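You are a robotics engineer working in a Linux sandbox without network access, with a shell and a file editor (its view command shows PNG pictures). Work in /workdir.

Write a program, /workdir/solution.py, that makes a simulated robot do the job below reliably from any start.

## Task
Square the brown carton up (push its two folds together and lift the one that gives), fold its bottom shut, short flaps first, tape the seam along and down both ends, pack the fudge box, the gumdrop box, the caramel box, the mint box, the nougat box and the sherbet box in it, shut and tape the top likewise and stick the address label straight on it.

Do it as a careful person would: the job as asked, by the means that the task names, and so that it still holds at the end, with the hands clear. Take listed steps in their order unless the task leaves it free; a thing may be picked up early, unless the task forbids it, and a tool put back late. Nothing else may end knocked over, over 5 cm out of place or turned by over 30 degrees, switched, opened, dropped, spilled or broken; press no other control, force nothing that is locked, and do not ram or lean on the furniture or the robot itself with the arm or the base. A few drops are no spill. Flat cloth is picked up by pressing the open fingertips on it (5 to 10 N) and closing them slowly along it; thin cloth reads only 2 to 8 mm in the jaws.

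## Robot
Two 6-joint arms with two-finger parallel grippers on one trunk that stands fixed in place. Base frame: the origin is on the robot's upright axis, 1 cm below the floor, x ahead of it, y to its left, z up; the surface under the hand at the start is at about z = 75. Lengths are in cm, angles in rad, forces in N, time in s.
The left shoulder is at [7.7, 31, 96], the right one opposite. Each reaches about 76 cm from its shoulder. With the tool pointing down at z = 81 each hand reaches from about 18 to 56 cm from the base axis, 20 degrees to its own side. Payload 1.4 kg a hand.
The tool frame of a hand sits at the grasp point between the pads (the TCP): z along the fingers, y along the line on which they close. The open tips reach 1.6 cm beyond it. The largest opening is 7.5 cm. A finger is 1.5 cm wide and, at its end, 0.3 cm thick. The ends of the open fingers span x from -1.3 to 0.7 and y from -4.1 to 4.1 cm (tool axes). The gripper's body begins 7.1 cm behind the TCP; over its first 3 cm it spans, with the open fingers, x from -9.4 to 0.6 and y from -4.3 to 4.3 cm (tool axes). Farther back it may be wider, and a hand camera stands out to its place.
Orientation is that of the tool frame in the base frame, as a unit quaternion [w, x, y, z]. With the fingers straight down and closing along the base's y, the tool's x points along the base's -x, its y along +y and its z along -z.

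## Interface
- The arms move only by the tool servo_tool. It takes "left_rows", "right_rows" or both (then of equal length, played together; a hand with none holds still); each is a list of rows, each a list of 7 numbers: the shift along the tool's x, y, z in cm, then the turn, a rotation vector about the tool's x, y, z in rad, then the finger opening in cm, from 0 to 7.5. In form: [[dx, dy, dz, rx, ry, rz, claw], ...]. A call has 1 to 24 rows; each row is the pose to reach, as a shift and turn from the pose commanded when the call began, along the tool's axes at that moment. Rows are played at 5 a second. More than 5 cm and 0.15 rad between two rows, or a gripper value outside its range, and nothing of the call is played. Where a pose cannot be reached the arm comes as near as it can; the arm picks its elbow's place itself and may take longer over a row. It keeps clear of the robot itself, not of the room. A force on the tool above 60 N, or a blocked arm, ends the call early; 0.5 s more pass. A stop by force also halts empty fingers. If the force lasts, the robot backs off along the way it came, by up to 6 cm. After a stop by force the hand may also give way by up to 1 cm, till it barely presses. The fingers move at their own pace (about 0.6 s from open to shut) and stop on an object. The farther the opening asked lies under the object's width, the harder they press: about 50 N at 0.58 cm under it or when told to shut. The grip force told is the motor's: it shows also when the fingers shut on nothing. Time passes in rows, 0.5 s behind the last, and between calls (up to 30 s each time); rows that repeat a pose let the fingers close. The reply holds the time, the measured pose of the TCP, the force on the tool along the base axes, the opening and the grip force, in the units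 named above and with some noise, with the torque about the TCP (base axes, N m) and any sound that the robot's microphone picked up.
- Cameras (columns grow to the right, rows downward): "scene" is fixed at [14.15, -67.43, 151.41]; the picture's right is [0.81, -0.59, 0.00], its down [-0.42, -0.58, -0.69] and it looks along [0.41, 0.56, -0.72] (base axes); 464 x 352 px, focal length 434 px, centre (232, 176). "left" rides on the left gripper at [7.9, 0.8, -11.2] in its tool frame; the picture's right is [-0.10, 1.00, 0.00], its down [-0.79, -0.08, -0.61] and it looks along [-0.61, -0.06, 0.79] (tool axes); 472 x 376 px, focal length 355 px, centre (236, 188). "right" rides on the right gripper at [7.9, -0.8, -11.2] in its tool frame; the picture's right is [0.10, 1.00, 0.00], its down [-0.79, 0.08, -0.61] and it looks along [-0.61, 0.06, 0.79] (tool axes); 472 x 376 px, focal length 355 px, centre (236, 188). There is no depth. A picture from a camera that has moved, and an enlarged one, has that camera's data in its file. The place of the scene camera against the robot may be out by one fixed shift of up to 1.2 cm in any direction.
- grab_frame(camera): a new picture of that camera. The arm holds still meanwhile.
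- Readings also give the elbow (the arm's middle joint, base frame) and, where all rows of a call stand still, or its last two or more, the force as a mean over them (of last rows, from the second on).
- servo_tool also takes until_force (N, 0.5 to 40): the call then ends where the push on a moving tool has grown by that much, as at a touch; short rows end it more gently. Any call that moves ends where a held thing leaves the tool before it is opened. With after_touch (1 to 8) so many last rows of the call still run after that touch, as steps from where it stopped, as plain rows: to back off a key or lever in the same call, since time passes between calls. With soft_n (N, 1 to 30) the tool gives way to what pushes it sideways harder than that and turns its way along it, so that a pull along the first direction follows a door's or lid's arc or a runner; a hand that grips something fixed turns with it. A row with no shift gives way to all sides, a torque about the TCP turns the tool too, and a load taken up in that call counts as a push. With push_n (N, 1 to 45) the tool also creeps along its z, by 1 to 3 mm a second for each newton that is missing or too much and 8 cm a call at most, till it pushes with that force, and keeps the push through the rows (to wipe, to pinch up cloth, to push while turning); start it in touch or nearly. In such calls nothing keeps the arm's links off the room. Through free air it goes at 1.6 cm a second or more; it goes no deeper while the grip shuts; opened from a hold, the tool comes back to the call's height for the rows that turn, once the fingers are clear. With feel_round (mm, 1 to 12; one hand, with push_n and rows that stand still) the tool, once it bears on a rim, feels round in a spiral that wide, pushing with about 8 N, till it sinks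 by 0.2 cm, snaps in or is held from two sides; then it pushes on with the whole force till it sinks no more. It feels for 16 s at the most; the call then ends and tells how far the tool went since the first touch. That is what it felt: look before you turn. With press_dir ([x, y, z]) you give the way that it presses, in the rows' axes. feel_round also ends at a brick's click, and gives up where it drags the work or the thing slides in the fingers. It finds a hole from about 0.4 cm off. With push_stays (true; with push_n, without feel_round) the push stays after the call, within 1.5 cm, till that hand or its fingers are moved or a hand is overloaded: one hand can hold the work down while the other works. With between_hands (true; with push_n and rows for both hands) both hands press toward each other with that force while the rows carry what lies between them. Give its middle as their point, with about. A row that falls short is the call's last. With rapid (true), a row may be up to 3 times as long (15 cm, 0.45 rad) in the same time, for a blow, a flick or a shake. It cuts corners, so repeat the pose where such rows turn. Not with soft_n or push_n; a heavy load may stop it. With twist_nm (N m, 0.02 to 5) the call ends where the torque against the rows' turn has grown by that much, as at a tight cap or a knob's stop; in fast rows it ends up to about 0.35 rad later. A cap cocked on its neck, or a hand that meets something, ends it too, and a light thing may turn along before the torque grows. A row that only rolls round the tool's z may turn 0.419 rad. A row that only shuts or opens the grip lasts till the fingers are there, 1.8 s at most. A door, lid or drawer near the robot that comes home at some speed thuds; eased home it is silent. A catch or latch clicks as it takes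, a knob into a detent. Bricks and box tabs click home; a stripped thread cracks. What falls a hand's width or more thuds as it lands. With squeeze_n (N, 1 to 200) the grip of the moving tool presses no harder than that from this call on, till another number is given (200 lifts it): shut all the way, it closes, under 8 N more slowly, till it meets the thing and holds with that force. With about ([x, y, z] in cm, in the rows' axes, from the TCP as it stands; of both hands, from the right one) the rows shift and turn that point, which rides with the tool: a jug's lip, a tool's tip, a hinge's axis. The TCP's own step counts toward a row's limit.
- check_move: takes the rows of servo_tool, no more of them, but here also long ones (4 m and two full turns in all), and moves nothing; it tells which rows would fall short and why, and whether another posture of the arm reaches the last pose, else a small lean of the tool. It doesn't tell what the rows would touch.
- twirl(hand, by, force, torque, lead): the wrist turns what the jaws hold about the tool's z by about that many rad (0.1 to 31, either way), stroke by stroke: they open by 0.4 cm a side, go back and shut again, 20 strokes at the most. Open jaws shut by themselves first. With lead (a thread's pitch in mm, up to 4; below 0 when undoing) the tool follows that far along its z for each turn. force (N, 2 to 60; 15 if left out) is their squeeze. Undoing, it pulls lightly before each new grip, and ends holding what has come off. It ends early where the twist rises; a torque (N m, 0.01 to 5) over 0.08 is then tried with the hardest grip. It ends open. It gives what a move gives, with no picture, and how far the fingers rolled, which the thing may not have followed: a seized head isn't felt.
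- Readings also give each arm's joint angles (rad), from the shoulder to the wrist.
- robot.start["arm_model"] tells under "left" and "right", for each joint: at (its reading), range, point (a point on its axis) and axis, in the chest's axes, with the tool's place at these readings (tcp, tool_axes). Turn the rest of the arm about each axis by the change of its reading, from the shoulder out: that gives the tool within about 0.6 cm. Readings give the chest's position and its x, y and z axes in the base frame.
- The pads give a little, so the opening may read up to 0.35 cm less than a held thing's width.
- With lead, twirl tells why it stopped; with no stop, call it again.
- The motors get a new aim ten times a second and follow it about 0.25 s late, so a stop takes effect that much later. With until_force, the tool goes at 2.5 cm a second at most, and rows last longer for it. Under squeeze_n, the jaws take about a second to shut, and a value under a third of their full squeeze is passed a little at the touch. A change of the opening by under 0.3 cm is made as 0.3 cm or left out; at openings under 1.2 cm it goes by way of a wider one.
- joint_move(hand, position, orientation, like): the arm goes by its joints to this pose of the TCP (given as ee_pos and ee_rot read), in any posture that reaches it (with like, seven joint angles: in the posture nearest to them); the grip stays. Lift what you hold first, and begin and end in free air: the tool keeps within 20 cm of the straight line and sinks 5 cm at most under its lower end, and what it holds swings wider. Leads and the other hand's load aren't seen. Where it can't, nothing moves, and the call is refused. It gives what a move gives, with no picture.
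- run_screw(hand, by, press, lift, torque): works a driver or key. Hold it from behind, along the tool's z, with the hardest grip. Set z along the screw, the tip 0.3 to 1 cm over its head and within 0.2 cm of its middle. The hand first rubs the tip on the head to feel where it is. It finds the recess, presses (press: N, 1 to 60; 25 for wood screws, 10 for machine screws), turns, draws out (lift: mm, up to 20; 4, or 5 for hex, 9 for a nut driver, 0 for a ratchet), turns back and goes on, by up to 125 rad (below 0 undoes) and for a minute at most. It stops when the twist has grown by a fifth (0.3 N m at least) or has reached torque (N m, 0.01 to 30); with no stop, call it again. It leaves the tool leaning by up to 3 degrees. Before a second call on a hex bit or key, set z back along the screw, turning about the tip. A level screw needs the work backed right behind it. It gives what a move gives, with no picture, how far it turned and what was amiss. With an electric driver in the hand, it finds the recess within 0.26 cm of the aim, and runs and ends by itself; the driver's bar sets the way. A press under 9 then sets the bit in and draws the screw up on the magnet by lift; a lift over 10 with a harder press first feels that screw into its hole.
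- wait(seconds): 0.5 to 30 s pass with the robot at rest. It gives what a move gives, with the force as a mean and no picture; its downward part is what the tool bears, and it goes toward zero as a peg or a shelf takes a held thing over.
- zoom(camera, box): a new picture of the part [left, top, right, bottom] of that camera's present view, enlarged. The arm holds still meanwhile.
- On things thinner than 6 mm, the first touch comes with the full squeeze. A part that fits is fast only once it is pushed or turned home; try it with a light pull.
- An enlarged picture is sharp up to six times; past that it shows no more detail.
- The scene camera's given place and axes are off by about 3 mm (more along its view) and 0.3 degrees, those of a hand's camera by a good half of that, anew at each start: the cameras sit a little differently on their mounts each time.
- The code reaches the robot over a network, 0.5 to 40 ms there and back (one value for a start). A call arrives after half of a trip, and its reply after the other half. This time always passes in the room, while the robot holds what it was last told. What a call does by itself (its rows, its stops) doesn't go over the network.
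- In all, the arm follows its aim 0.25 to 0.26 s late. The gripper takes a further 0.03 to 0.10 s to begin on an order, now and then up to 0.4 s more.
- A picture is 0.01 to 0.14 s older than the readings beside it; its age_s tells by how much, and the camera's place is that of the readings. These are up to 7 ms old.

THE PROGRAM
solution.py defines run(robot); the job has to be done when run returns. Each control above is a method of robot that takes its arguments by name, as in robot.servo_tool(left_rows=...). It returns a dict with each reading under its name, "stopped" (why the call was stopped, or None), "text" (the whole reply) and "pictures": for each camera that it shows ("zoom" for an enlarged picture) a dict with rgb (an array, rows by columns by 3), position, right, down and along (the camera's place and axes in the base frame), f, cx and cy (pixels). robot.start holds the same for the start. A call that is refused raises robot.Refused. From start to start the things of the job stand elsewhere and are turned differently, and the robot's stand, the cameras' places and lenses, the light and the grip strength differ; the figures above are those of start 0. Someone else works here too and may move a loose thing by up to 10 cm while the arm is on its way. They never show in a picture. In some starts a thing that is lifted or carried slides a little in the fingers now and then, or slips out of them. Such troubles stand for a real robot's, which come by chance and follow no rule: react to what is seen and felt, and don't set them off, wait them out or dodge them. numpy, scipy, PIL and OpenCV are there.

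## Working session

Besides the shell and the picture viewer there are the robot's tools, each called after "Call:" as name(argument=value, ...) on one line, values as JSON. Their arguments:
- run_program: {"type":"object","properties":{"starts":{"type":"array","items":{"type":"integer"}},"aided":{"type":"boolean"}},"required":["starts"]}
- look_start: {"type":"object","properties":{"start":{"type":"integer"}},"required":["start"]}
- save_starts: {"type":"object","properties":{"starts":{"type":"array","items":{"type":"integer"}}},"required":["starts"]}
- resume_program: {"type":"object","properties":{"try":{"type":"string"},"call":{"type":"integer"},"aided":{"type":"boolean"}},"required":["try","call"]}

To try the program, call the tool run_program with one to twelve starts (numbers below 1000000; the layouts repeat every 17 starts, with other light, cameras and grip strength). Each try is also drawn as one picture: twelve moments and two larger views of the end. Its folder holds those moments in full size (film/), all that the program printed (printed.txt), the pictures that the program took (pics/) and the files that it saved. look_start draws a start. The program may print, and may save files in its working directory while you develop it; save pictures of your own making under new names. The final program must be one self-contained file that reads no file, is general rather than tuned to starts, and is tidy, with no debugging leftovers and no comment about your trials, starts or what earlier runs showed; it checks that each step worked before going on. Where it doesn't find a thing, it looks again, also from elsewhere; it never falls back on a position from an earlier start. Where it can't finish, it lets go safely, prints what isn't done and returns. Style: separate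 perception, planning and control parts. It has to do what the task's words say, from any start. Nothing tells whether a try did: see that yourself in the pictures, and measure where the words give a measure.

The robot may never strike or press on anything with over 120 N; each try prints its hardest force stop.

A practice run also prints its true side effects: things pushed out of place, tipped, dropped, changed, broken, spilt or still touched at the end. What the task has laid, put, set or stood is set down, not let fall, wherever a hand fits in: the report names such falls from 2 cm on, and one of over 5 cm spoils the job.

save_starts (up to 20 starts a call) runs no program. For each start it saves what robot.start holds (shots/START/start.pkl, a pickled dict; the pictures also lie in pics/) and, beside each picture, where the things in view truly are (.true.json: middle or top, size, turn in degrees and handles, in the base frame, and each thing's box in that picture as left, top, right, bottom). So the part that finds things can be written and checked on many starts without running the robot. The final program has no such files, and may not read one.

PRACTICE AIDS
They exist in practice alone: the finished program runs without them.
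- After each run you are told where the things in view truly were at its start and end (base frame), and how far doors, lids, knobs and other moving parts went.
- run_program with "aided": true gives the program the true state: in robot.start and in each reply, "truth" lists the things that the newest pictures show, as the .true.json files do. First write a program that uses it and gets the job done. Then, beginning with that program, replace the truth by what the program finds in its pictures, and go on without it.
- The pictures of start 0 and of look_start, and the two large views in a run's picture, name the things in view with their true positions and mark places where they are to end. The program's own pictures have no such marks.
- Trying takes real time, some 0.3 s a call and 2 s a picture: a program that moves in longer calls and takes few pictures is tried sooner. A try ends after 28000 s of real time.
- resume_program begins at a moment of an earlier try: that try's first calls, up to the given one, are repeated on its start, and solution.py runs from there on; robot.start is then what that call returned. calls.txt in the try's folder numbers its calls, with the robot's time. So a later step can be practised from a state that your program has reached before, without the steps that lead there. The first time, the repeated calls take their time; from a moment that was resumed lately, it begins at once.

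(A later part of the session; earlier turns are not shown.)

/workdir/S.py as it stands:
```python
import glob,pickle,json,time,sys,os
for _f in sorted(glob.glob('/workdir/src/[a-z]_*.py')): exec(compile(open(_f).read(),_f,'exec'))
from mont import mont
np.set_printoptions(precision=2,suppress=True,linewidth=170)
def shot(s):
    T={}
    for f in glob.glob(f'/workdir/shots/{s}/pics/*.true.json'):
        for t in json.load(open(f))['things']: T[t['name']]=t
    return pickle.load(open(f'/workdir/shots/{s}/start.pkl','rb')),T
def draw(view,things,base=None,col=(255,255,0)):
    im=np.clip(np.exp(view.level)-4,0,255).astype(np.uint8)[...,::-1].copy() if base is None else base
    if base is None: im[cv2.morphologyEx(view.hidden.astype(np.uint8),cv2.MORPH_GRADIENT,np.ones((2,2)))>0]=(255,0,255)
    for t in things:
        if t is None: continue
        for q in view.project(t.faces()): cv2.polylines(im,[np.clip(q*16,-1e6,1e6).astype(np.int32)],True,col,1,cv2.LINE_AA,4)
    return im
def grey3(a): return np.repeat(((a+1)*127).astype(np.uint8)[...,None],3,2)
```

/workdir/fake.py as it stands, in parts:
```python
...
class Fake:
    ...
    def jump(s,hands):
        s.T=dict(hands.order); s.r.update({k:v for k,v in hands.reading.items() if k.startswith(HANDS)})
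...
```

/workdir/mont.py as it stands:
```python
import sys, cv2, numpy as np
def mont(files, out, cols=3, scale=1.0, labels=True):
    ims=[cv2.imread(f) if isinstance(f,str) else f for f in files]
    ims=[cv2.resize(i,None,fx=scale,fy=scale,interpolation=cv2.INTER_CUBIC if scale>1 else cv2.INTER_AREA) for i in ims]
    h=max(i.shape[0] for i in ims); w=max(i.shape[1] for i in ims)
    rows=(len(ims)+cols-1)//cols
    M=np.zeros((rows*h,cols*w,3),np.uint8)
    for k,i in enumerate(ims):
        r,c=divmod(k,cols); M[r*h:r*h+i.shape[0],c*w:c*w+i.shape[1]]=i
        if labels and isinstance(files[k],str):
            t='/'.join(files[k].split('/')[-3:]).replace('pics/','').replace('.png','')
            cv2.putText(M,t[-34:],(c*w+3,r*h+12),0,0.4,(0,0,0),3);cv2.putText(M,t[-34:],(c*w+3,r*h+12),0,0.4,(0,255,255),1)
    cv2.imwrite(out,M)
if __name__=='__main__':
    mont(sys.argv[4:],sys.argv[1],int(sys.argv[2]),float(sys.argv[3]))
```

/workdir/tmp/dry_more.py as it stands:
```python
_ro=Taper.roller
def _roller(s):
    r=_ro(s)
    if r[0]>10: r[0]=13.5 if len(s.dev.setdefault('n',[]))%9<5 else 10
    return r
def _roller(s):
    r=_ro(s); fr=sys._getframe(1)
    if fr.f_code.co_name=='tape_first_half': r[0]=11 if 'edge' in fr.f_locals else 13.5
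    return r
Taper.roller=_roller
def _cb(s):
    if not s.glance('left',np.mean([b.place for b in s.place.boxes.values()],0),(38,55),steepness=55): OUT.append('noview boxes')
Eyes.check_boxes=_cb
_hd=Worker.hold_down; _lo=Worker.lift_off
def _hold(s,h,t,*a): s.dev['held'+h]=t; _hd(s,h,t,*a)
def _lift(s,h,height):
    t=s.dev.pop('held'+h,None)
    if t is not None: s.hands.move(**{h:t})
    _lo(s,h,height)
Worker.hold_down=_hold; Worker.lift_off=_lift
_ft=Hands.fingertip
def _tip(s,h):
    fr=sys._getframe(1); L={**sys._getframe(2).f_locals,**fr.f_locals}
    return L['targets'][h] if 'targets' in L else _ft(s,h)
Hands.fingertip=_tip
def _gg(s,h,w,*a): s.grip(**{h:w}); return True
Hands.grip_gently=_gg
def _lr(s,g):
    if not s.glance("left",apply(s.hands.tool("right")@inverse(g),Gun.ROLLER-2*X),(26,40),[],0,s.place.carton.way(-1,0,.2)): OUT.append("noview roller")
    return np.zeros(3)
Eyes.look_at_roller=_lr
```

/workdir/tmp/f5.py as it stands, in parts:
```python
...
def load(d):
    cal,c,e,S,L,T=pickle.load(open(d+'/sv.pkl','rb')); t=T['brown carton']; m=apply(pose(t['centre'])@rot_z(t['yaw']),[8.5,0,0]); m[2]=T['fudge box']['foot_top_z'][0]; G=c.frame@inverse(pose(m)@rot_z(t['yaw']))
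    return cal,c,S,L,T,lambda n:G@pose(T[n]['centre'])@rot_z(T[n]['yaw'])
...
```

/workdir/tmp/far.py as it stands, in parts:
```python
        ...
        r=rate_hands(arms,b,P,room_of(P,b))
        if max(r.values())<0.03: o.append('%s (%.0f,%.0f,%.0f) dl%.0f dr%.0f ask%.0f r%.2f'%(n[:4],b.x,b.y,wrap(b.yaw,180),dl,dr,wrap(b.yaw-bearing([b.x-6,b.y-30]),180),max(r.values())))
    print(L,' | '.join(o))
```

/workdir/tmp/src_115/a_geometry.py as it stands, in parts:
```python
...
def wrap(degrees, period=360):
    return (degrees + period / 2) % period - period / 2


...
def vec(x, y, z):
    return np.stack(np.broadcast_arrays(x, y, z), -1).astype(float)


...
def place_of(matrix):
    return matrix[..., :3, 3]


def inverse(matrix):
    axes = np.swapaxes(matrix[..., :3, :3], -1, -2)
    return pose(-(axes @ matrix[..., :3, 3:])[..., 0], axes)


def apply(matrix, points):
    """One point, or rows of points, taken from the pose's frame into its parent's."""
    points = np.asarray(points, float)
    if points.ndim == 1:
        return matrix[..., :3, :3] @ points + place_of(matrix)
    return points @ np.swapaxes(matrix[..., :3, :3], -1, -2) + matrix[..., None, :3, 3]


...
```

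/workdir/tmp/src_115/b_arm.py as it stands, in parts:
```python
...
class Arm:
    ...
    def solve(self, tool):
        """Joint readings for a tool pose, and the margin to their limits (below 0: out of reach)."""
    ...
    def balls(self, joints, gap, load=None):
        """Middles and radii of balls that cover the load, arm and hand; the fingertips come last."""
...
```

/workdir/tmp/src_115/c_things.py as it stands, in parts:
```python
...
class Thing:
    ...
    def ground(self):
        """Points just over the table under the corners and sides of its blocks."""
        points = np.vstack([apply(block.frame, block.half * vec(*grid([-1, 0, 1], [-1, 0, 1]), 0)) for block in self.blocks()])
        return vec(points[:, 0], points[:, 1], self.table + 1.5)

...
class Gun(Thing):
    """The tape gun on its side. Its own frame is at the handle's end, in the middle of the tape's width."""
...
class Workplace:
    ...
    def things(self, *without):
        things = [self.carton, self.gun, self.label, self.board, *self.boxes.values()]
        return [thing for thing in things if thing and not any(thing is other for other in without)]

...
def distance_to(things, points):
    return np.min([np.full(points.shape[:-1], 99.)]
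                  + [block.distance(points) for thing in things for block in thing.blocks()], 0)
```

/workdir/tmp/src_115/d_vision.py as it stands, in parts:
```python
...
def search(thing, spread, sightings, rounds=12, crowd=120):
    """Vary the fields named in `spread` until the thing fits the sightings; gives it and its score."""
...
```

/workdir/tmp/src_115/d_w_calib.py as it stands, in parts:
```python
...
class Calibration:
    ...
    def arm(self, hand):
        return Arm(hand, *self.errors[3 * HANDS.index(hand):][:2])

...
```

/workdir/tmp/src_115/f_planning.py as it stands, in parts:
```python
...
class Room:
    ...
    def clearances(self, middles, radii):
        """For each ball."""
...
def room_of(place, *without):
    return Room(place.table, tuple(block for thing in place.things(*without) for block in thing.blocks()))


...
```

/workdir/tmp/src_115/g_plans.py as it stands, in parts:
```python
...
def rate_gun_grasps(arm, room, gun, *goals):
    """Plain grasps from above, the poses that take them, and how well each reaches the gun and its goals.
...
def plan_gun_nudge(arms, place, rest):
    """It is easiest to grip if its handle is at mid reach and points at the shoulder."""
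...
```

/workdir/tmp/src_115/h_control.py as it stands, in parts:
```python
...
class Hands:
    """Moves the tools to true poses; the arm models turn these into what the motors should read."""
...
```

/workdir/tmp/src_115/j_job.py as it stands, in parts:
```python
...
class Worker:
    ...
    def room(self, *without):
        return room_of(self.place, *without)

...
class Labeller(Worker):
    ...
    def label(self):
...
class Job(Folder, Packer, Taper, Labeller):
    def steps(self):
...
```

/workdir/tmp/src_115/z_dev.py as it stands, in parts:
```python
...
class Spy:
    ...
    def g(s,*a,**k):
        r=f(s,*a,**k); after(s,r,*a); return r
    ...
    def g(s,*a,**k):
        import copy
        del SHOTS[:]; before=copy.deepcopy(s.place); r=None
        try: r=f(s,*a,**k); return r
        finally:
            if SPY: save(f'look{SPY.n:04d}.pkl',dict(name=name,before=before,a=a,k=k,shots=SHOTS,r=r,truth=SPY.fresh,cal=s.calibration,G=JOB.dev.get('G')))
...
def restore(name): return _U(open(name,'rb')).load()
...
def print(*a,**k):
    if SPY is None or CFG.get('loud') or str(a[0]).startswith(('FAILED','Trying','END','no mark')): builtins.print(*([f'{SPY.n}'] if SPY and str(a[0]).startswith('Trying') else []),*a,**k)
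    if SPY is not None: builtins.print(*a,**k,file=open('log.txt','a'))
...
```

View /workdir/tmp/m.png

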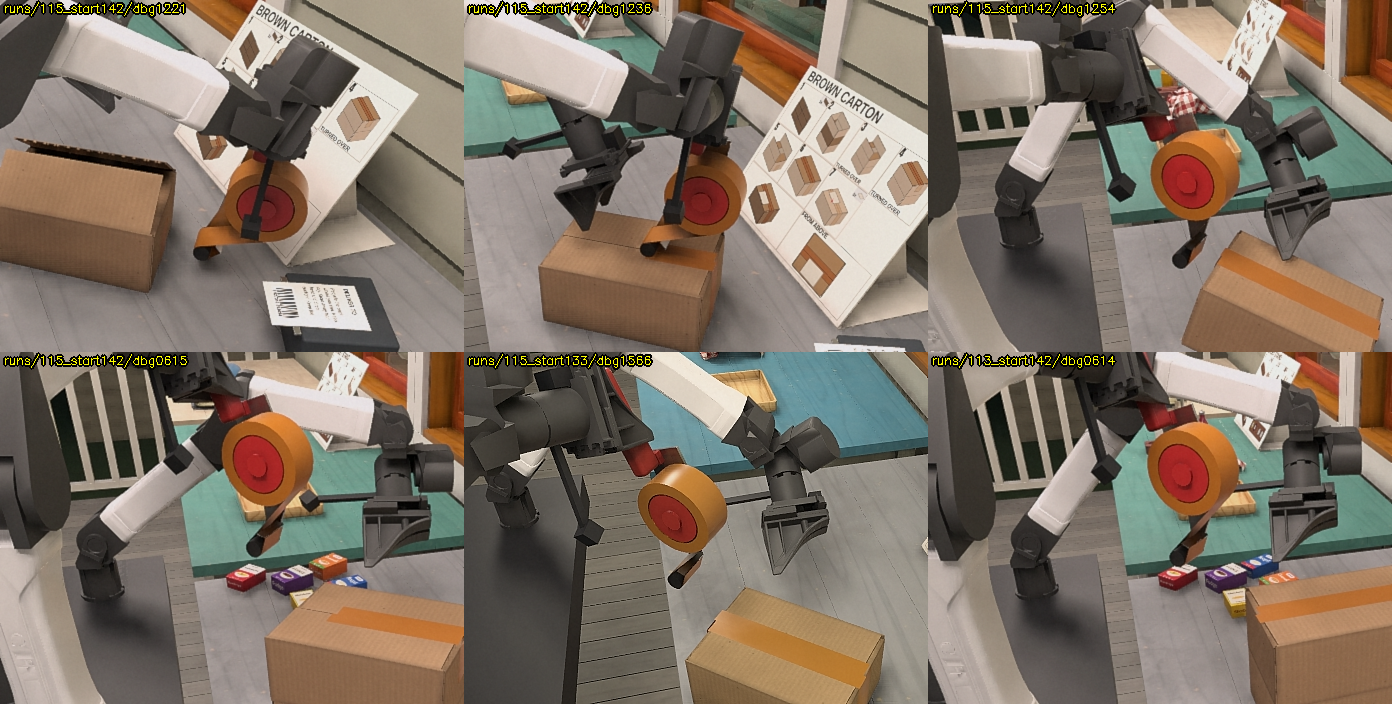

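```bash
cd /workdir && export PYTHONPATH=$PYTHONPATH:.:tmp OMP_NUM_THREADS=1 OPENBLAS_NUM_THREADS=1; ./show Gun Loose plan_touch tip_lead 2>/dev/null | head -120; grep -n "^class\|def pushed\|def push_spots" src/c_things.py
```

```text
# c_things.py
class Gun(Thing):
    """The tape gun on its side. Its own frame is at the handle's end, in the middle of the tape's width."""
    HALF_WIDTH, TAPE_WIDTH = 2.9, 4.8
    ROLLER, ROLLER_RADIUS = np.array([29.45, -3.3, 0]), 1.25
    ROLL = np.array([19.2, 2.5, 0])
    WEIGHT, WEIGHT_AT = 4.3, np.array([18.5, 1, 0])
    BALLS = np.array([[1, 0, 0, 1.7], [4, 0, 0, 1.7], [7, 0, 0, 1.7], [21.6, 2.5, 0, 3.4], [16.8, 2.5, 0, 3.4],
                      [19.2, 4.9, 0, 3.4], [19.2, 0, 0, 3.4], [25, -1.5, 0, 3], [28.6, -2, 0, 2.7]])

    own_frame = property(lambda self: self.frame @ shift(z=self.HALF_WIDTH))
    footing = WEIGHT_AT, 6

    def push_spots(self):
        """On both sides of the handle, and round the roll."""
        along, side = grid([1.5, 5.5, 9.5], [90, 270])
        return np.concatenate([shift(along) @ rot_z(side) @ shift(-1.6, 0, 2),
                               pose(self.ROLL) @ rot_z(np.r_[50:100:15, 195:350:15]) @ shift(-5.9, 0, 3.5)])

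    def blocks(self):
        return [Block(self.own_frame @ shift(6.2, 0, -0.7), vec(6.2, 1.1, 1.9)),
                Block(self.own_frame @ shift(19.2, 2.3), vec(5.3, 5.5, 2.9)),
                Block(self.own_frame @ shift(27.5, -1.5), vec(3.2, 3.1, 2.9))]

    def faces(self):
        """The red parts: the handle and the hub of the roll."""
        hub = self.own_frame[..., None, :, :] @ pose(self.ROLL + 2.5 * UP) @ rot_z(np.arange(0, 180, 30))
        return np.concatenate([self.blocks()[0].faces(), apply(hub, rectangle(7.4, 2))], -3)
# f_planning.py
def plan_touch(arm, frames, rooms, force, quality=tip_grip, least=0.):
    """Poses in which a shut fingertip rides with the frames and can exert the force at their origin.

    The force is given in the frames' axes; the touch has at least the given quality.
    """
    worth = quality(ATTITUDES, force)
    paths = np.array(frames) @ fingertip_at(np.zeros(3), ATTITUDES[worth > least])[:, None]
    comfort = rate_paths(arm, paths, rooms, 0, 4)
    alive = np.isfinite(comfort)
    aims = arm.straining(paths[alive], (frames[0][:3, :3] @ force, FINGERTIP))
    strain = joint_margin(aims).min(1) + 0.05
    if isinstance(rooms, Room) and rooms.balls:
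        strain = np.minimum(strain, 0.1 * rooms.apart(*arm.balls(aims[:, 0], 0)).min(1) - 0.1)
    comfort[alive] = np.where(strain > 0, np.minimum(comfort[alive], strain), -np.inf)
    return paths[best_of(comfort + (np.minimum(worth, 0.1) + 0.1 * worth)[worth > least], 'put a fingertip there')]
# b_arm.py
def tip_lead(attitude, way):
    """Above 0 if it does not trail so much that the finger's flank would ride up on the thing."""
    return attitude[..., :3, 2] @ unit(way) + 0.15
19:class Thing:
47:    def pushed(self, spot, far):
62:class Carton(Thing):
143:class Box(Thing):
154:    def push_spots(self):
177:class Gun(Thing):
189:    def push_spots(self):
207:class Label(Thing):
226:class Board(Thing):
235:class Workplace:
```

```bash
cd /workdir && export PYTHONPATH=$PYTHONPATH:.:tmp OMP_NUM_THREADS=1 OPENBLAS_NUM_THREADS=1; cat > tmp/q.py <<'E'
from S import *
import glob,re,os
carries=0; seen=set()
for d in sorted(glob.glob('runs/*_start*'),key=lambda s:int(s.split('/')[1].split('_')[0])):
    f=d+'/log.txt'
    if not os.path.exists(f): continue
    L=open(f).read().split('\n'); held=None; n=0
    for i,l in enumerate(L):
        m=re.match(r'\s*(\d+) \. take_gun:\d+ .* g(2\.\d)/',l)
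        if m and not held: held=int(m[1]); n+=1
        if 'lay_gun' in l and re.search('g[5-7]\.',l): held=None
        if held and 'left the tool' in l and 'right' in l:
            c=int(re.search(r'\[(\d+)\]',l)[1])
            T={int(x.split()[0]):float(x.split()[1]) for x in open(d+'/calls.txt') if x[:1].isdigit()}
            out=''
            for p in sorted(glob.glob(d+'/look*.pkl')):
                if int(p[-8:-4])>c:
                    try: t=restore(p)['truth'].get('red tape gun')
                    except Exception as e: t=None
                    if t: out=(t['centre'],t['yaw'],t['tilt']); break
            print(d,'carry',n,held,c,round(T.get(c,0)-T.get(held,0),1),out, 'thud' in L[i-1]); held=None
    if n: carries+=n; seen.add((d.split('start')[1]))
print(carries,len(seen))
E
python tmp/q.py 2>&1 | tail -30; grep -n "HANGING_GRASP =" src/*.py
```

```text
/workdir/tmp/q.py:11: SyntaxWarning: invalid escape sequence '\.'
  if 'lay_gun' in l and re.search('g[5-7]\.',l): held=None
runs/100_start111 carry 4 933 934 2.0 ([56.6, -64.9, 76.3], 59.0, 0) False
runs/100_start108 carry 2 404 443 78.0 ([57.3, -49.9, 76.9], 114.0, 0) False
runs/113_start142 carry 2 578 617 80.7 ([41.6, -55.2, 76.9], 15.0, 0) True
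runs/115_start133 carry 3 1526 1569 86.7 ([63.3, -46.6, 77.3], 119.0, 0) True
206 40
src/g_plans.py:10:HANGING_GRASP = shift(10, 0, -0.8) @ rot_y(165) @ rot_z(180)      # the tool in the gun's frame, turned so that the gun can hang
```

```bash
cd /workdir && grep -A6 "\[1569\] stopped" runs/115_start133/log.txt | cut -c1-170; grep -B12 -A6 "\[443\] stopped" runs/100_start108/log.txt | cut -c1-170;  grep -A5 "\[617\] stopped" runs/113_start142/log.txt | cut -c1-170; sed -n '438,446p' runs/100_start108/calls.txt; sed -n '613,620p' runs/113_start142/calls.txt; sed -n '942,950p' runs/115_start133/calls.txt; ./show travel plan_route
```

```text
   [1569] stopped in row 12 (right hand): the held thing left the tool; the commanded pose is now the measured one
   1570 . let_go:6 | l tip -64.7 32.5 33.9 lag -0.1 -0.1 -0.0 F -2 2 3 g0.0/37
   1571 . draw_back:4 | l tip -64.1 29.9 39.3 lag -0.1 -0.2 -0.0 F 1 -1 -1 g0.0/37
Trying again: a move was cut short (stopped in row 12 (right hand): the held thing left the tool; the commanded pose is now the measured one)
   1573 . let_go:6 | l tip -64.0 30.1 39.3 lag -0.1 -0.2 0.0 F -0 -0 1 g0.0/36
   1574 . draw_back:4 | l tip -63.4 27.8 44.7 lag -0.0 -0.4 -0.1 F 0 -1 -4 g0.0/36
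   1575 . let_go:6 | r tip 27.5 -29.2 24.4 lag -0.0 -0.0 0.0 F 0 -0 -0 g0.0/41
      430 [-11.7   1.2  46.   -1.    9.5] [-12.3   0.4   0.9]
      431 [-14.1   1.2  46. ] [-14.   -0.1   1.1]
      432 [-14.1  -2.1  46. ] [-14.2   0.   -2. ]
      433 [-13.6  -2.1  46.    5.5   0.5] [-13.1  -0.5  -2.2]
      434 [-13.6  -5.1  47.    5.5   1. ] [-13.   -0.3  -5.4]
   [435] heard: snap
      435 [-13.6  -6.1  55.    5.5   0.5] [-13.1   0.2  -5.8]
      436 [-16.6  -6.1  55. ] [-16.5   0.2  -6.2]
      437 [-17.6   7.   70. ] [-17.6   0.3   7.2]
   438 . lift_off:4 | l tip -7.9 6.9 19.0 lag -0.3 0.1 -0.5 F -1 1 -1 g0.0/40
   439 . draw_back:4 | l tip -8.2 7.7 22.7 lag -0.1 0.1 0.2 F -0 -1 -2 g0.0/40
   440 end gun centre [ 0.1  0.5 -0.1] handle [ 6.1  0.6 -0.1] roller [-17.6   0.3   7.2]  T(41.4,-5.7,-33) t0 c88 bb90 fb90 lb96 rb94
   [443] stopped in row 11 (right hand): the held thing left the tool; the commanded pose is now the measured one
   444 . let_go:6 | l tip -54.6 34.2 33.8 lag -0.3 -0.0 0.0 F -1 1 2 g0.0/40
   445 . draw_back:4 | l tip -53.8 31.8 39.0 lag -0.3 -0.2 0.2 F -1 -1 -3 g0.0/40
Trying again: a move was cut short (stopped in row 11 (right hand): the held thing left the tool; the commanded pose is now the measured one)
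   447 . let_go:6 | l tip -53.5 32.1 38.9 lag -0.3 -0.2 0.2 F 0 1 -1 g0.0/40
   448 . draw_back:4 | l tip -52.9 30.5 42.7 lag -0.2 -0.3 0.2 F -1 -1 -3 g0.0/40
   449 . let_go:6 | r tip 28.0 -32.0 25.0 lag 0.0 -0.1 0.0 F -1 0 -1 g0.0/42
   [617] stopped in row 20 (right hand): the held thing left the tool; the commanded pose is now the measured one
   618 . let_go:6 | l tip -58.6 30.0 33.7 lag -0.1 -0.0 0.0 F -1 2 2 g0.0/42
   619 . draw_back:4 | l tip -57.8 27.5 39.0 lag -0.1 -0.1 0.1 F 0 -2 -3 g0.0/42
Trying again: a move was cut short (stopped in row 20 (right hand): the held thing left the tool; the commanded pose is now the measured one)
   621 . let_go:6 | l tip -57.8 27.6 39.0 lag -0.1 -0.1 0.0 F 1 -1 -1 g0.0/42
   622 . draw_back:4 | l tip -57.4 26.2 43.2 lag 0.0 -0.3 0.1 F 0 -2 -4 g0.0/41
438 733.3 s servo_tool
439 734.4 s servo_tool
440 734.4 s zoom
441 737.9 s servo_tool
442 743.2 s servo_tool
443 745.9 s servo_tool
444 746.6 s servo_tool
445 747.7 s servo_tool
446 749.8 s servo_tool
613 945.9 s servo_tool
614 945.9 s zoom
615 949.6 s servo_tool
616 955.0 s servo_tool
617 959.5 s servo_tool
618 960.2 s servo_tool
619 961.5 s servo_tool
620 963.6 s servo_tool
942 1447.9 s servo_tool
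943 1449.2 s servo_tool
944 1449.3 s zoom
945 1453.4 s servo_tool
946 1458.3 s servo_tool
947 1463.0 s servo_tool
948 1466.4 s servo_tool
949 1467.3 s servo_tool
950 1468.6 s servo_tool
# h_control.py
    def travel(self, hand, goal, room, step=4.5):
        """To a tool pose or a posture, round whatever is in the room."""
        arm = self.arm[hand]
        if goal.ndim == 2:
            goal, margin = arm.solve(goal)
            if margin < -0.03:
                raise Trouble(f'a goal is out of the {hand} arm\'s reach')
        if hand in self.adrift:
            self.aim_anew(hand, self.read_pose(hand))
        start, goal = np.clip([self.ordered_joints(hand), goal], *JOINT_RANGE)
        if np.abs(goal - start).max() < 0.003:
            return
        room = replace(room, balls=self.balls(OTHER[hand]))
        poses = self.ideal[hand].tool(plan_route(arm, start, goal, room, self.opening(hand), self.load[hand]))
        path = [poses[0]]
        for before, after in zip(poses, poses[1:]):
            if norm(place_of(after) - place_of(path[-1])) > step or norm(turn_between(path[-1], after)) > 0.032 * step:
                path.append(before)
        self.play({hand: path[1:] + [poses[-1]]})
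        miss = norm(place_of(poses[-1] - self.read_pose(hand)))
        if miss > 2.5 and self.load[hand] is None:
            self.adrift.add(hand)
        if hand in self.adrift:
            if miss > 4:
                raise Trouble(f'the {hand} arm fell short of its goal')
            self.aim_anew(hand, poses[-1])
# f_planning.py
def plan_route(arm, start, goal, room, gap, load):
    """Joint postures from start to goal that keep 3 cm clear, less only near ends that are closer."""
    ends = np.array([start, goal])
    end_places = place_of(arm.tool(ends))
    end_clearances = room.clearances(*arm.balls(ends, gap, load))

    def slack(corners):
        parts = (1 - np.cos(np.linspace(0, np.pi, 22)))[:, None] / 2
        joints = corners[:, :-1, None] + parts * np.diff(corners, axis=1)[:, :, None]
        tool, (shoulder, _, _, root, _) = arm.chain(joints)
        away = norm(place_of(tool)[..., None, :] - end_places)
        wanted = np.minimum(3, (end_clearances - 0.3 + 0.2 * away[..., None]).min(-2))
        wanted = np.minimum(wanted, 1 + 0.2 * away.min(-1, keepdims=True))
        ahead = ((root - shoulder) * unit(shoulder - place_of(arm.base))).sum(-1) - 6
        return np.minimum((room.clearances(*arm.balls(joints, gap, load)) - wanted).min(-1), ahead).min((1, 2))

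    dice = np.random.default_rng(0)
    best = np.linspace(start, goal, 4)
    best_slack = slack(best[None])[0]
    for attempt, spread in enumerate(np.linspace(0.15, 1, 24)):
        if best_slack >= 0:
            break
        if attempt % 3 == 2:
            middles = best[1:3] + dice.normal(0, 0.1, (40, 2, 6))
        else:
            parts = dice.uniform([[0], [0.6]], [[0.4], [1]], (40, 2, 1))
            lift = dice.uniform(0, 1.5 * spread, (40, 1, 1)) * [0, -0.6, -0.4, 0.3, 0, 0]
            middles = start + parts * (goal - start) + lift + dice.normal(0, 0.4 * spread, (40, 2, 6))
        middles = np.clip(middles, JOINT_RANGE[0] + [0.5, 0.6, 0.5, 0.1, 0.1, 0.1], JOINT_RANGE[1] - [0.5, *[0.1] * 5])
        corners = np.concatenate([np.tile(start, (40, 1, 1)), middles, np.tile(goal, (40, 1, 1))], 1)
        slacks = slack(corners)
        index = np.argmax(100 * np.minimum(slacks, 0) - norm(np.diff(corners, axis=1)).sum(1))
        if slacks[index] > best_slack:
            best, best_slack = corners[index], slacks[index]
    if best_slack < -1:
        raise Trouble('no clear route for the arm')
    return np.vstack([np.linspace(first, second, int(np.abs(second - first).max() / 0.01) + 2)
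                      for first, second in zip(best, best[1:])])
```

```bash
cd /workdir && export PYTHONPATH=$PYTHONPATH:.:tmp OMP_NUM_THREADS=1 OPENBLAS_NUM_THREADS=1; cat dryr.py; ./show play gun_load; cat tmp/gr.py | head -40
```

```text
"""dryr.py markfile: kinematic run of the present build from a saved mark"""
import sys; A=sys.argv[1:]; sys.argv=sys.argv[:1]
from dry import *
for x in open('tmp/extras').read().split(): exec(compile(open(x).read(),x,'exec'),S.__dict__)
J,first=restore(A[0])[:2]; S.JOB=J; R=Fake(13); J.hands.robot=R; N=Job(R)
for a,b in ((J,N),(J.hands,N.hands),(J.eyes,N.eyes),(J.place,N.place)): a.__dict__.update({**b.__dict__,**a.__dict__})
R.jump(J.hands); S.print=print if len(A)>1 else S.print
for what,step in J.steps()[first:]:
    t0=time.time(); step(); print(what,f'{time.time()-t0:.0f}s',*OUT,end=' | '); del OUT[:]
# h_control.py
    def play(self, paths, **options):
        aims = {}
        for hand, path in paths.items():
            aims[hand], self.sense[hand] = self.ideal[hand].leading(np.array([self.order[hand], *path]), self.sense[hand])
            aims[hand][0] = self.sent[hand]
        aims = in_steps(aims, 4.95, 0.148)
        count = len(next(iter(aims.values())))
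        for batch in np.array_split(np.arange(count), -(-count // 24)):
            self.send({hand: [poses[index] for index in batch] for hand, poses in aims.items()}, **options)
        self.order.update({hand: path[-1] for hand, path in paths.items()})
# g_plans.py
def gun_load(grasp):
    return np.c_[apply(inverse(grasp), Gun.BALLS[:, :3]), Gun.BALLS[:, 3]]
"""replay gun looks: gr.py RUN.."""
from S import *
import sys,glob
for r in sys.argv[1:]:
  for run in sorted(glob.glob(f'runs/{r}*')):
    out=[]
    for p in sorted(glob.glob(run+'/look*.pkl')):
        d=restore(p)
        if d['name']!='look_at_gun': continue
        t=d['truth'].get('red tape gun'); P=d['before']; hv=[];k=0;g=None
        if not t: continue
        for sh in d['shots']:
            v=d['cal'].view(sh)
            if sh.camera!='scene': hv.append(v); continue
            reach=(4,13,26)[min(k,2)]; k+=1
            g=find_gun(P.gun,1.4*reach,60 if reach<10 else 180,[w.beside(P.carton) for w in hv+[v]])
            if g: break
        out.append('%s:%d:'%(p[-8:-4],k)+('none' if not g else '%.1f/%d'%(norm((apply(g.own_frame,vec(15.35,1.69,0))-apply(d['G'],t['centre']))[:2]),wrap(g.yaw-t['yaw']))))
    print(run[5:],*out)
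```

```bash
cd /workdir && export PYTHONPATH=$PYTHONPATH:.:tmp OMP_NUM_THREADS=1 OPENBLAS_NUM_THREADS=1; cat > tmp/gb.py <<'E'
"""gb.py markfile: the gun's way back after taping"""
import sys; A=sys.argv[1:]; sys.argv=sys.argv[:1]
from dry import *
for x in open('tmp/extras').read().split(): exec(compile(open(x).read(),x,'exec'),S.__dict__)
J,first=restore(A[0])[:2]; S.JOB=J; R=Fake(13); J.hands.robot=R; N=Job(R)
for a,b in ((J,N),(J.hands,N.hands),(J.eyes,N.eyes),(J.place,N.place)): a.__dict__.update({**b.__dict__,**a.__dict__})
R.jump(J.hands)
import inspect, builtins
np.set_printoptions(precision=2,suppress=True,linewidth=200)
old=S.Hands.send
def send(self,aims,**o):
    st=[f.function for f in inspect.stack()]
    if 'right' in aims and ('lay_gun' in st or 'hang_gun' in st) and 'travel' in st:
        builtins.print('call', 'lay' if 'lay_gun' in st else 'hang')
        for i,p in enumerate(aims['right']):
            if i%2: continue
            g=p@inverse(J.grasp); arm=self.arm['right']; q,m=arm.solve(p)
            builtins.print('  ',i+1,place_of(p).round(0),'grav in gun',-g[2,:3],'roller',apply(g,Gun.ROLLER).round(0),'q',q,'clear',J.room().clearances(*arm.balls(q,2,self.load['right'])).min().round(1))
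    return old(self,aims,**o)
S.Hands.send=send
J.steps()[first][1]()
E
python tmp/gb.py runs/115_start133/mark18.pkl 2>&1 | tail -70
```

```text
call hang
   1 [ 43. -61.  90.] grav in gun [-0.07  0.08 -0.99] roller [ 60. -52.  92.] q [-0.9   0.71  1.29  1.06 -0.29  1.64] clear 9.6
   3 [ 45. -60.  90.] grav in gun [-0.09  0.16 -0.98] roller [ 61. -49.  93.] q [-0.86  0.74  1.24  1.04 -0.32  1.54] clear 9.4
   5 [ 47. -59.  91.] grav in gun [-0.1   0.25 -0.96] roller [ 61. -45.  95.] q [-0.82  0.75  1.18  1.02 -0.36  1.44] clear 9.3
   7 [ 49. -57.  93.] grav in gun [-0.1   0.34 -0.94] roller [ 61. -42.  96.] q [-0.78  0.76  1.13  1.01 -0.4   1.34] clear 9.3
   9 [ 51. -56.  94.] grav in gun [-0.07  0.43 -0.9 ] roller [ 61. -39.  97.] q [-0.74  0.77  1.08  0.99 -0.43  1.24] clear 9.2
   11 [ 53. -54.  95.] grav in gun [-0.04  0.51 -0.86] roller [ 60. -36.  98.] q [-0.7   0.78  1.03  0.97 -0.47  1.14] clear 9.1
   13 [ 55. -53.  96.] grav in gun [ 0.01  0.59 -0.81] roller [ 59. -33.  99.] q [-0.66  0.8   0.98  0.96 -0.5   1.04] clear 9.0
   15 [ 57. -51.  97.] grav in gun [ 0.08  0.66 -0.75] roller [ 58. -31.  99.] q [-0.62  0.81  0.93  0.94 -0.54  0.94] clear 8.9
   17 [ 58. -49.  99.] grav in gun [ 0.16  0.71 -0.69] roller [ 57. -29.  99.] q [-0.58  0.82  0.88  0.92 -0.58  0.84] clear 8.8
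   19 [ 59. -47. 100.] grav in gun [ 0.24  0.74 -0.62] roller [ 56. -28.  98.] q [-0.54  0.83  0.83  0.91 -0.61  0.74] clear 8.7
call hang
   1 [ 61. -45. 101.] grav in gun [ 0.34  0.76 -0.55] roller [ 55. -27.  98.] q [-0.49  0.84  0.78  0.89 -0.65  0.64] clear 8.7
   3 [ 62. -43. 102.] grav in gun [ 0.43  0.76 -0.48] roller [ 54. -26.  97.] q [-0.45  0.85  0.74  0.87 -0.68  0.54] clear 8.1
   5 [ 63. -41. 104.] grav in gun [ 0.53  0.74 -0.41] roller [ 54. -25.  96.] q [-0.41  0.86  0.69  0.85 -0.72  0.44] clear 7.1
   7 [ 64. -39. 105.] grav in gun [ 0.63  0.7  -0.34] roller [ 54. -24.  95.] q [-0.37  0.87  0.65  0.83 -0.76  0.34] clear 6.3
   9 [ 65. -36. 106.] grav in gun [ 0.72  0.64 -0.26] roller [ 55. -24.  95.] q [-0.33  0.87  0.61  0.81 -0.79  0.25] clear 5.6
   11 [ 65. -34. 107.] grav in gun [ 0.8   0.57 -0.19] roller [ 55. -24.  94.] q [-0.29  0.88  0.57  0.79 -0.83  0.15] clear 5.0
   13 [ 66. -32. 109.] grav in gun [ 0.87  0.47 -0.13] roller [ 57. -23.  94.] q [-0.25  0.88  0.54  0.76 -0.86  0.05] clear 4.8
   15 [ 66. -29. 110.] grav in gun [ 0.93  0.36 -0.07] roller [ 58. -23.  93.] q [-0.21  0.88  0.52  0.73 -0.9  -0.05] clear 4.8
   17 [ 66. -27. 112.] grav in gun [ 0.97  0.24 -0.01] roller [ 60. -22.  94.] q [-0.17  0.87  0.5   0.7  -0.94 -0.15] clear 5.4
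   19 [ 67. -24. 113.] grav in gun [0.99 0.11 0.03] roller [ 62. -21.  94.] q [-0.13  0.86  0.49  0.66 -0.97 -0.25] clear 6.7
call hang
   1 [ 67. -24. 112.] grav in gun [1.   0.05 0.06] roller [ 64. -21.  93.] q [-0.12  0.86  0.56  0.56 -0.98 -0.28] clear 7.2
   3 [ 68. -24. 107.] grav in gun [1.   0.05 0.06] roller [ 65. -21.  87.] q [-0.12  0.83  0.85  0.3  -0.98 -0.28] clear 7.4
   5 [ 68. -24. 102.] grav in gun [1.   0.05 0.06] roller [ 65. -21.  83.] q [-0.12  0.79  1.1   0.09 -0.98 -0.28] clear 6.2
call lay
   1 [ 35.   3. 116.] grav in gun [ 0.96 -0.27  0.1 ] roller [38.  2. 96.] q [ 0.94 -0.24  1.97  0.01  0.23 -0.23] clear 5.1
   3 [ 40.  -1. 116.] grav in gun [ 0.99 -0.15  0.05] roller [39. -0. 96.] q [ 0.78 -0.21  1.88  0.12  0.17 -0.11] clear 4.6
   5 [ 43.  -5. 117.] grav in gun [ 1.   -0.02  0.01] roller [41. -3. 97.] q [ 0.62 -0.19  1.8   0.23  0.11  0.01] clear 5.5
   7 [ 45. -10. 117.] grav in gun [ 0.99  0.1  -0.03] roller [42. -6. 98.] q [ 0.48 -0.18  1.73  0.33  0.06  0.12] clear 6.4
   9 [ 47. -13. 116.] grav in gun [ 0.97  0.21 -0.1 ] roller [42. -7. 98.] q [ 0.36 -0.14  1.68  0.4   0.03  0.24] clear 6.3
   11 [ 49. -16. 114.] grav in gun [ 0.93  0.32 -0.19] roller [43. -8. 98.] q [ 0.27 -0.07  1.64  0.46  0.    0.35] clear 5.5
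   13 [ 50. -19. 113.] grav in gun [ 0.88  0.4  -0.27] roller [44. -8. 97.] q [ 0.19 -0.02  1.61  0.51 -0.02  0.45] clear 5.1
   15 [ 51. -22. 111.] grav in gun [ 0.82  0.46 -0.35] roller [45. -9. 97.] q [ 0.11  0.03  1.57  0.56 -0.04  0.55] clear 5.0
   17 [ 52. -25. 110.] grav in gun [ 0.74  0.52 -0.42] roller [ 46. -10.  98.] q [ 0.03  0.08  1.54  0.61 -0.06  0.65] clear 5.0
   19 [ 53. -28. 108.] grav in gun [ 0.66  0.56 -0.5 ] roller [ 48. -12.  98.] q [-0.05  0.13  1.51  0.66 -0.08  0.75] clear 5.3
   21 [ 53. -31. 107.] grav in gun [ 0.57  0.59 -0.57] roller [ 50. -13.  98.] q [-0.13  0.18  1.48  0.71 -0.1   0.85] clear 5.7
call lay
   1 [ 53. -32. 106.] grav in gun [ 0.53  0.59 -0.61] roller [ 51. -14.  99.] q [-0.17  0.21  1.46  0.74 -0.11  0.9 ] clear 5.9
   3 [ 53. -36. 105.] grav in gun [ 0.43  0.6  -0.68] roller [ 53. -17.  99.] q [-0.25  0.26  1.43  0.79 -0.13  1.  ] clear 6.5
   5 [ 53. -39. 104.] grav in gun [ 0.34  0.58 -0.74] roller [ 55. -20. 100.] q [-0.34  0.31  1.39  0.84 -0.15  1.09] clear 7.2
   7 [ 52. -42. 102.] grav in gun [ 0.25  0.55 -0.8 ] roller [ 57. -23. 100.] q [-0.42  0.36  1.36  0.89 -0.17  1.19] clear 8.7
   9 [ 52. -46. 101.] grav in gun [ 0.17  0.5  -0.85] roller [ 59. -28. 100.] q [-0.5   0.42  1.33  0.94 -0.19  1.29] clear 11.3
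   11 [ 51. -48. 100.] grav in gun [ 0.11  0.44 -0.89] roller [ 61. -31. 100.] q [-0.56  0.46  1.3   0.98 -0.2   1.37] clear 11.1
   13 [ 50. -51.  99.] grav in gun [ 0.06  0.38 -0.92] roller [ 62. -36. 100.] q [-0.63  0.5   1.28  1.02 -0.22  1.45] clear 10.9
   15 [ 48. -54.  95.] grav in gun [ 0.01  0.28 -0.96] roller [ 62. -40.  97.] q [-0.71  0.56  1.3   1.03 -0.23  1.52] clear 10.6
   17 [ 45. -57.  93.] grav in gun [-0.02  0.18 -0.98] roller [ 61. -45.  94.] q [-0.78  0.61  1.31  1.05 -0.24  1.58] clear 9.9
   19 [ 43. -59.  90.] grav in gun [-0.04  0.08 -1.  ] roller [ 60. -50.  92.] q [-0.86  0.67  1.32  1.06 -0.26  1.65] clear 9.9
   21 [ 41. -61.  88.] grav in gun [-0.04 -0.01 -1.  ] roller [ 59. -54.  89.] q [-0.93  0.72  1.33  1.07 -0.27  1.7 ] clear 9.6
```

```bash
cd /workdir && export PYTHONPATH=$PYTHONPATH:.:tmp OMP_NUM_THREADS=1 OPENBLAS_NUM_THREADS=1; sed -n 19,60p src/c_things.py; cat > tmp/gn.py <<'E'
"""gn.py markfile n: recovery of a fallen gun, in the planner's model"""
from S import *
import sys,time
J=restore(sys.argv[1])[0]; P=J.place; arms=J.hands.arm; rng=np.random.default_rng(1)
P.carton=replace(P.carton,N=90,F=90)
print('label',round(P.label.x),round(P.label.y),'rest',apply(J.gun_rest.frame,vec(15.35,1.7,0)).round(),round(J.gun_rest.yaw))
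def at(x,y,yaw):
    g=replace(J.gun_rest,yaw=yaw); c=apply(g.frame,vec(15.35,1.7,0)); return replace(g,x=g.x+x-c[0],y=g.y+y-c[1])
def txt(g): c=apply(g.frame,vec(15.35,1.7,0)); return '(%.0f,%.0f,%.0f)'%(c[0],c[1],wrap(g.yaw))
cases=[(63.3,-46.6,119),(57,-50,114),(57,-65,59)]
while len(cases)<int(sys.argv[2]):
    c=(rng.normal(54,7),rng.normal(-50,9),rng.normal(80,55)); g=at(*c); P.gun=g
    if distance_to(P.things(g),g.ground()).min()>0: cases.append(c)
ok=0
for c in cases:
    P.gun=at(*c); out=[txt(P.gun)]; t0=time.time()
    for lim in (-0.6,-0.6,-1,-np.inf)*3:
        if rate_gun_grasps(arms['right'],room_of(P,P.gun),P.gun,J.gun_rest)[-1].max()>lim: out.append('OK'); ok+=1; break
        try: h,P.gun,_=plan_gun_nudge(arms,P,J.gun_rest); out.append(h[0]+txt(P.gun))
        except NoWay: out.append('NOWAY'); break
    print(*out,'%.0fs'%(time.time()-t0),flush=True)
print(ok,len(cases))
E
(timeout 500 python tmp/gn.py runs/115_start133/mark18.pkl 20 > tmp/o1 2>&1 &  timeout 500 python tmp/gn.py runs/115_start156/mark6.pkl 20 > tmp/o2 2>&1; wait); cat tmp/o1 tmp/o2 | cut -c1-200
```

```text
class Thing:
    """Something on the table. While it is being looked for, its fields may be arrays of guesses."""
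    x: float
    y: float
    table: float
    yaw: float
    scale: float = 1.

    frame = property(lambda self: shift(self.x, self.y, self.table) @ rot_z(self.yaw))
    place = property(lambda self: vec(self.x, self.y, self.table))

    def point(self, along, across, up):
        return self.place + (self.frame[..., :3, :3] @ vec(along, across, up)[..., None])[..., 0]

    def way(self, along, across, up):
        return self.point(along, across, up) - self.place

    def moved_to(self, frame):
        return replace(self, x=frame[0, 3], y=frame[1, 3], yaw=bearing(frame[:3, 0]))

    def is_near(self, other, distance, angle):
        return norm(self.place - other.place) < distance and abs(wrap(self.yaw - other.yaw)) < angle

    def ground(self):
        """Points just over the table under the corners and sides of its blocks."""
        points = np.vstack([apply(block.frame, block.half * vec(*grid([-1, 0, 1], [-1, 0, 1]), 0)) for block in self.blocks()])
        return vec(points[:, 0], points[:, 1], self.table + 1.5)

    def pushed(self, spot, far):
        """The thing after a push along x of a frame that is given in its own. Unless that aims at its footing, it turns."""
        middle, radius = self.footing
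        ahead, beside, _ = apply(inverse(spot), middle) + 1e-4
        lever = beside + radius ** 2 / beside
        pivot = spot @ shift(ahead, lever)
        return self.moved_to(self.frame @ pivot @ rot_z(np.degrees(far / lever)) @ inverse(pivot))

    def patch(self, along, across, step=3.):
        """Points just over the table that cover a rectangle, given by its limits in this thing's frame."""
        spans = [np.linspace(*limits, int(np.ptp(limits) / step) + 2) for limits in (along, across)]
        return apply(self.frame, vec(*grid(*spans), 1.5))


label 69 -37 rest [ 44. -57.  75.] 30
(63,-47,119) r(64,-46,131) NOWAY 2s
(57,-50,114) r(50,-49,57) OK 0s
(57,-65,59) r(67,-58,28) r(67,-54,-11) OK 1s
(56,-43,98) r(54,-42,69) OK 0s
(45,-42,105) OK 0s
(50,-45,100) OK 0s
(56,-50,110) r(49,-48,53) OK 0s
(49,-51,53) OK 0s
(49,-52,80) OK 0s
(52,-38,135) r(50,-39,118) OK 0s
(35,-67,70) OK 0s
(51,-48,92) r(45,-44,35) OK 0s
(69,-60,59) r(78,-53,28) r(78,-51,4) r(78,-52,16) r(78,-51,4) r(78,-52,16) r(78,-51,4) r(78,-52,16) r(78,-51,4) r(78,-52,16) r(78,-51,4) r(78,-52,16) r(78,-51,4) 8s
(50,-65,89) r(53,-58,70) r(47,-46,61) OK 1s
(55,-61,42) r(66,-57,11) OK 1s
(53,-59,75) r(47,-47,66) OK 0s
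(58,-42,98) r(56,-42,80) r(49,-37,80) OK 1s
(48,-43,52) OK 0s
(60,-60,130) r(60,-48,99) r(61,-48,111) r(60,-44,101) NOWAY 3s
(54,-61,63) r(49,-49,54) OK 1s
17 20
label 70 -22 rest [ 52. -51.  75.] 30
(63,-47,119) r(62,-43,109) r(52,-50,126) r(48,-50,79) OK 2s
(57,-50,114) r(50,-49,57) OK 0s
(57,-65,59) r(67,-58,28) r(67,-54,-11) OK 1s
(56,-43,98) r(50,-40,41) OK 0s
(50,-45,100) OK 0s
(56,-50,110) r(49,-48,53) OK 0s
(49,-51,53) OK 0s
(58,-50,64) r(50,-40,64) OK 1s
(49,-52,80) OK 0s
(52,-38,135) r(45,-40,78) OK 0s
(35,-67,70) OK 0s
(51,-48,92) r(45,-44,35) OK 0s
(69,-60,59) r(74,-55,40) r(78,-56,32) r(78,-57,44) r(79,-58,56) NOWAY 8s
(50,-65,89) r(45,-61,32) OK 0s
(55,-61,42) r(55,-48,34) OK 1s
(53,-59,75) r(47,-47,66) OK 0s
(55,-50,52) OK 0s
(58,-42,98) r(54,-41,62) OK 0s
(48,-43,52) OK 0s
(60,-60,130) r(60,-48,99) r(49,-53,115) r(48,-41,84) OK 2s
19 20
```

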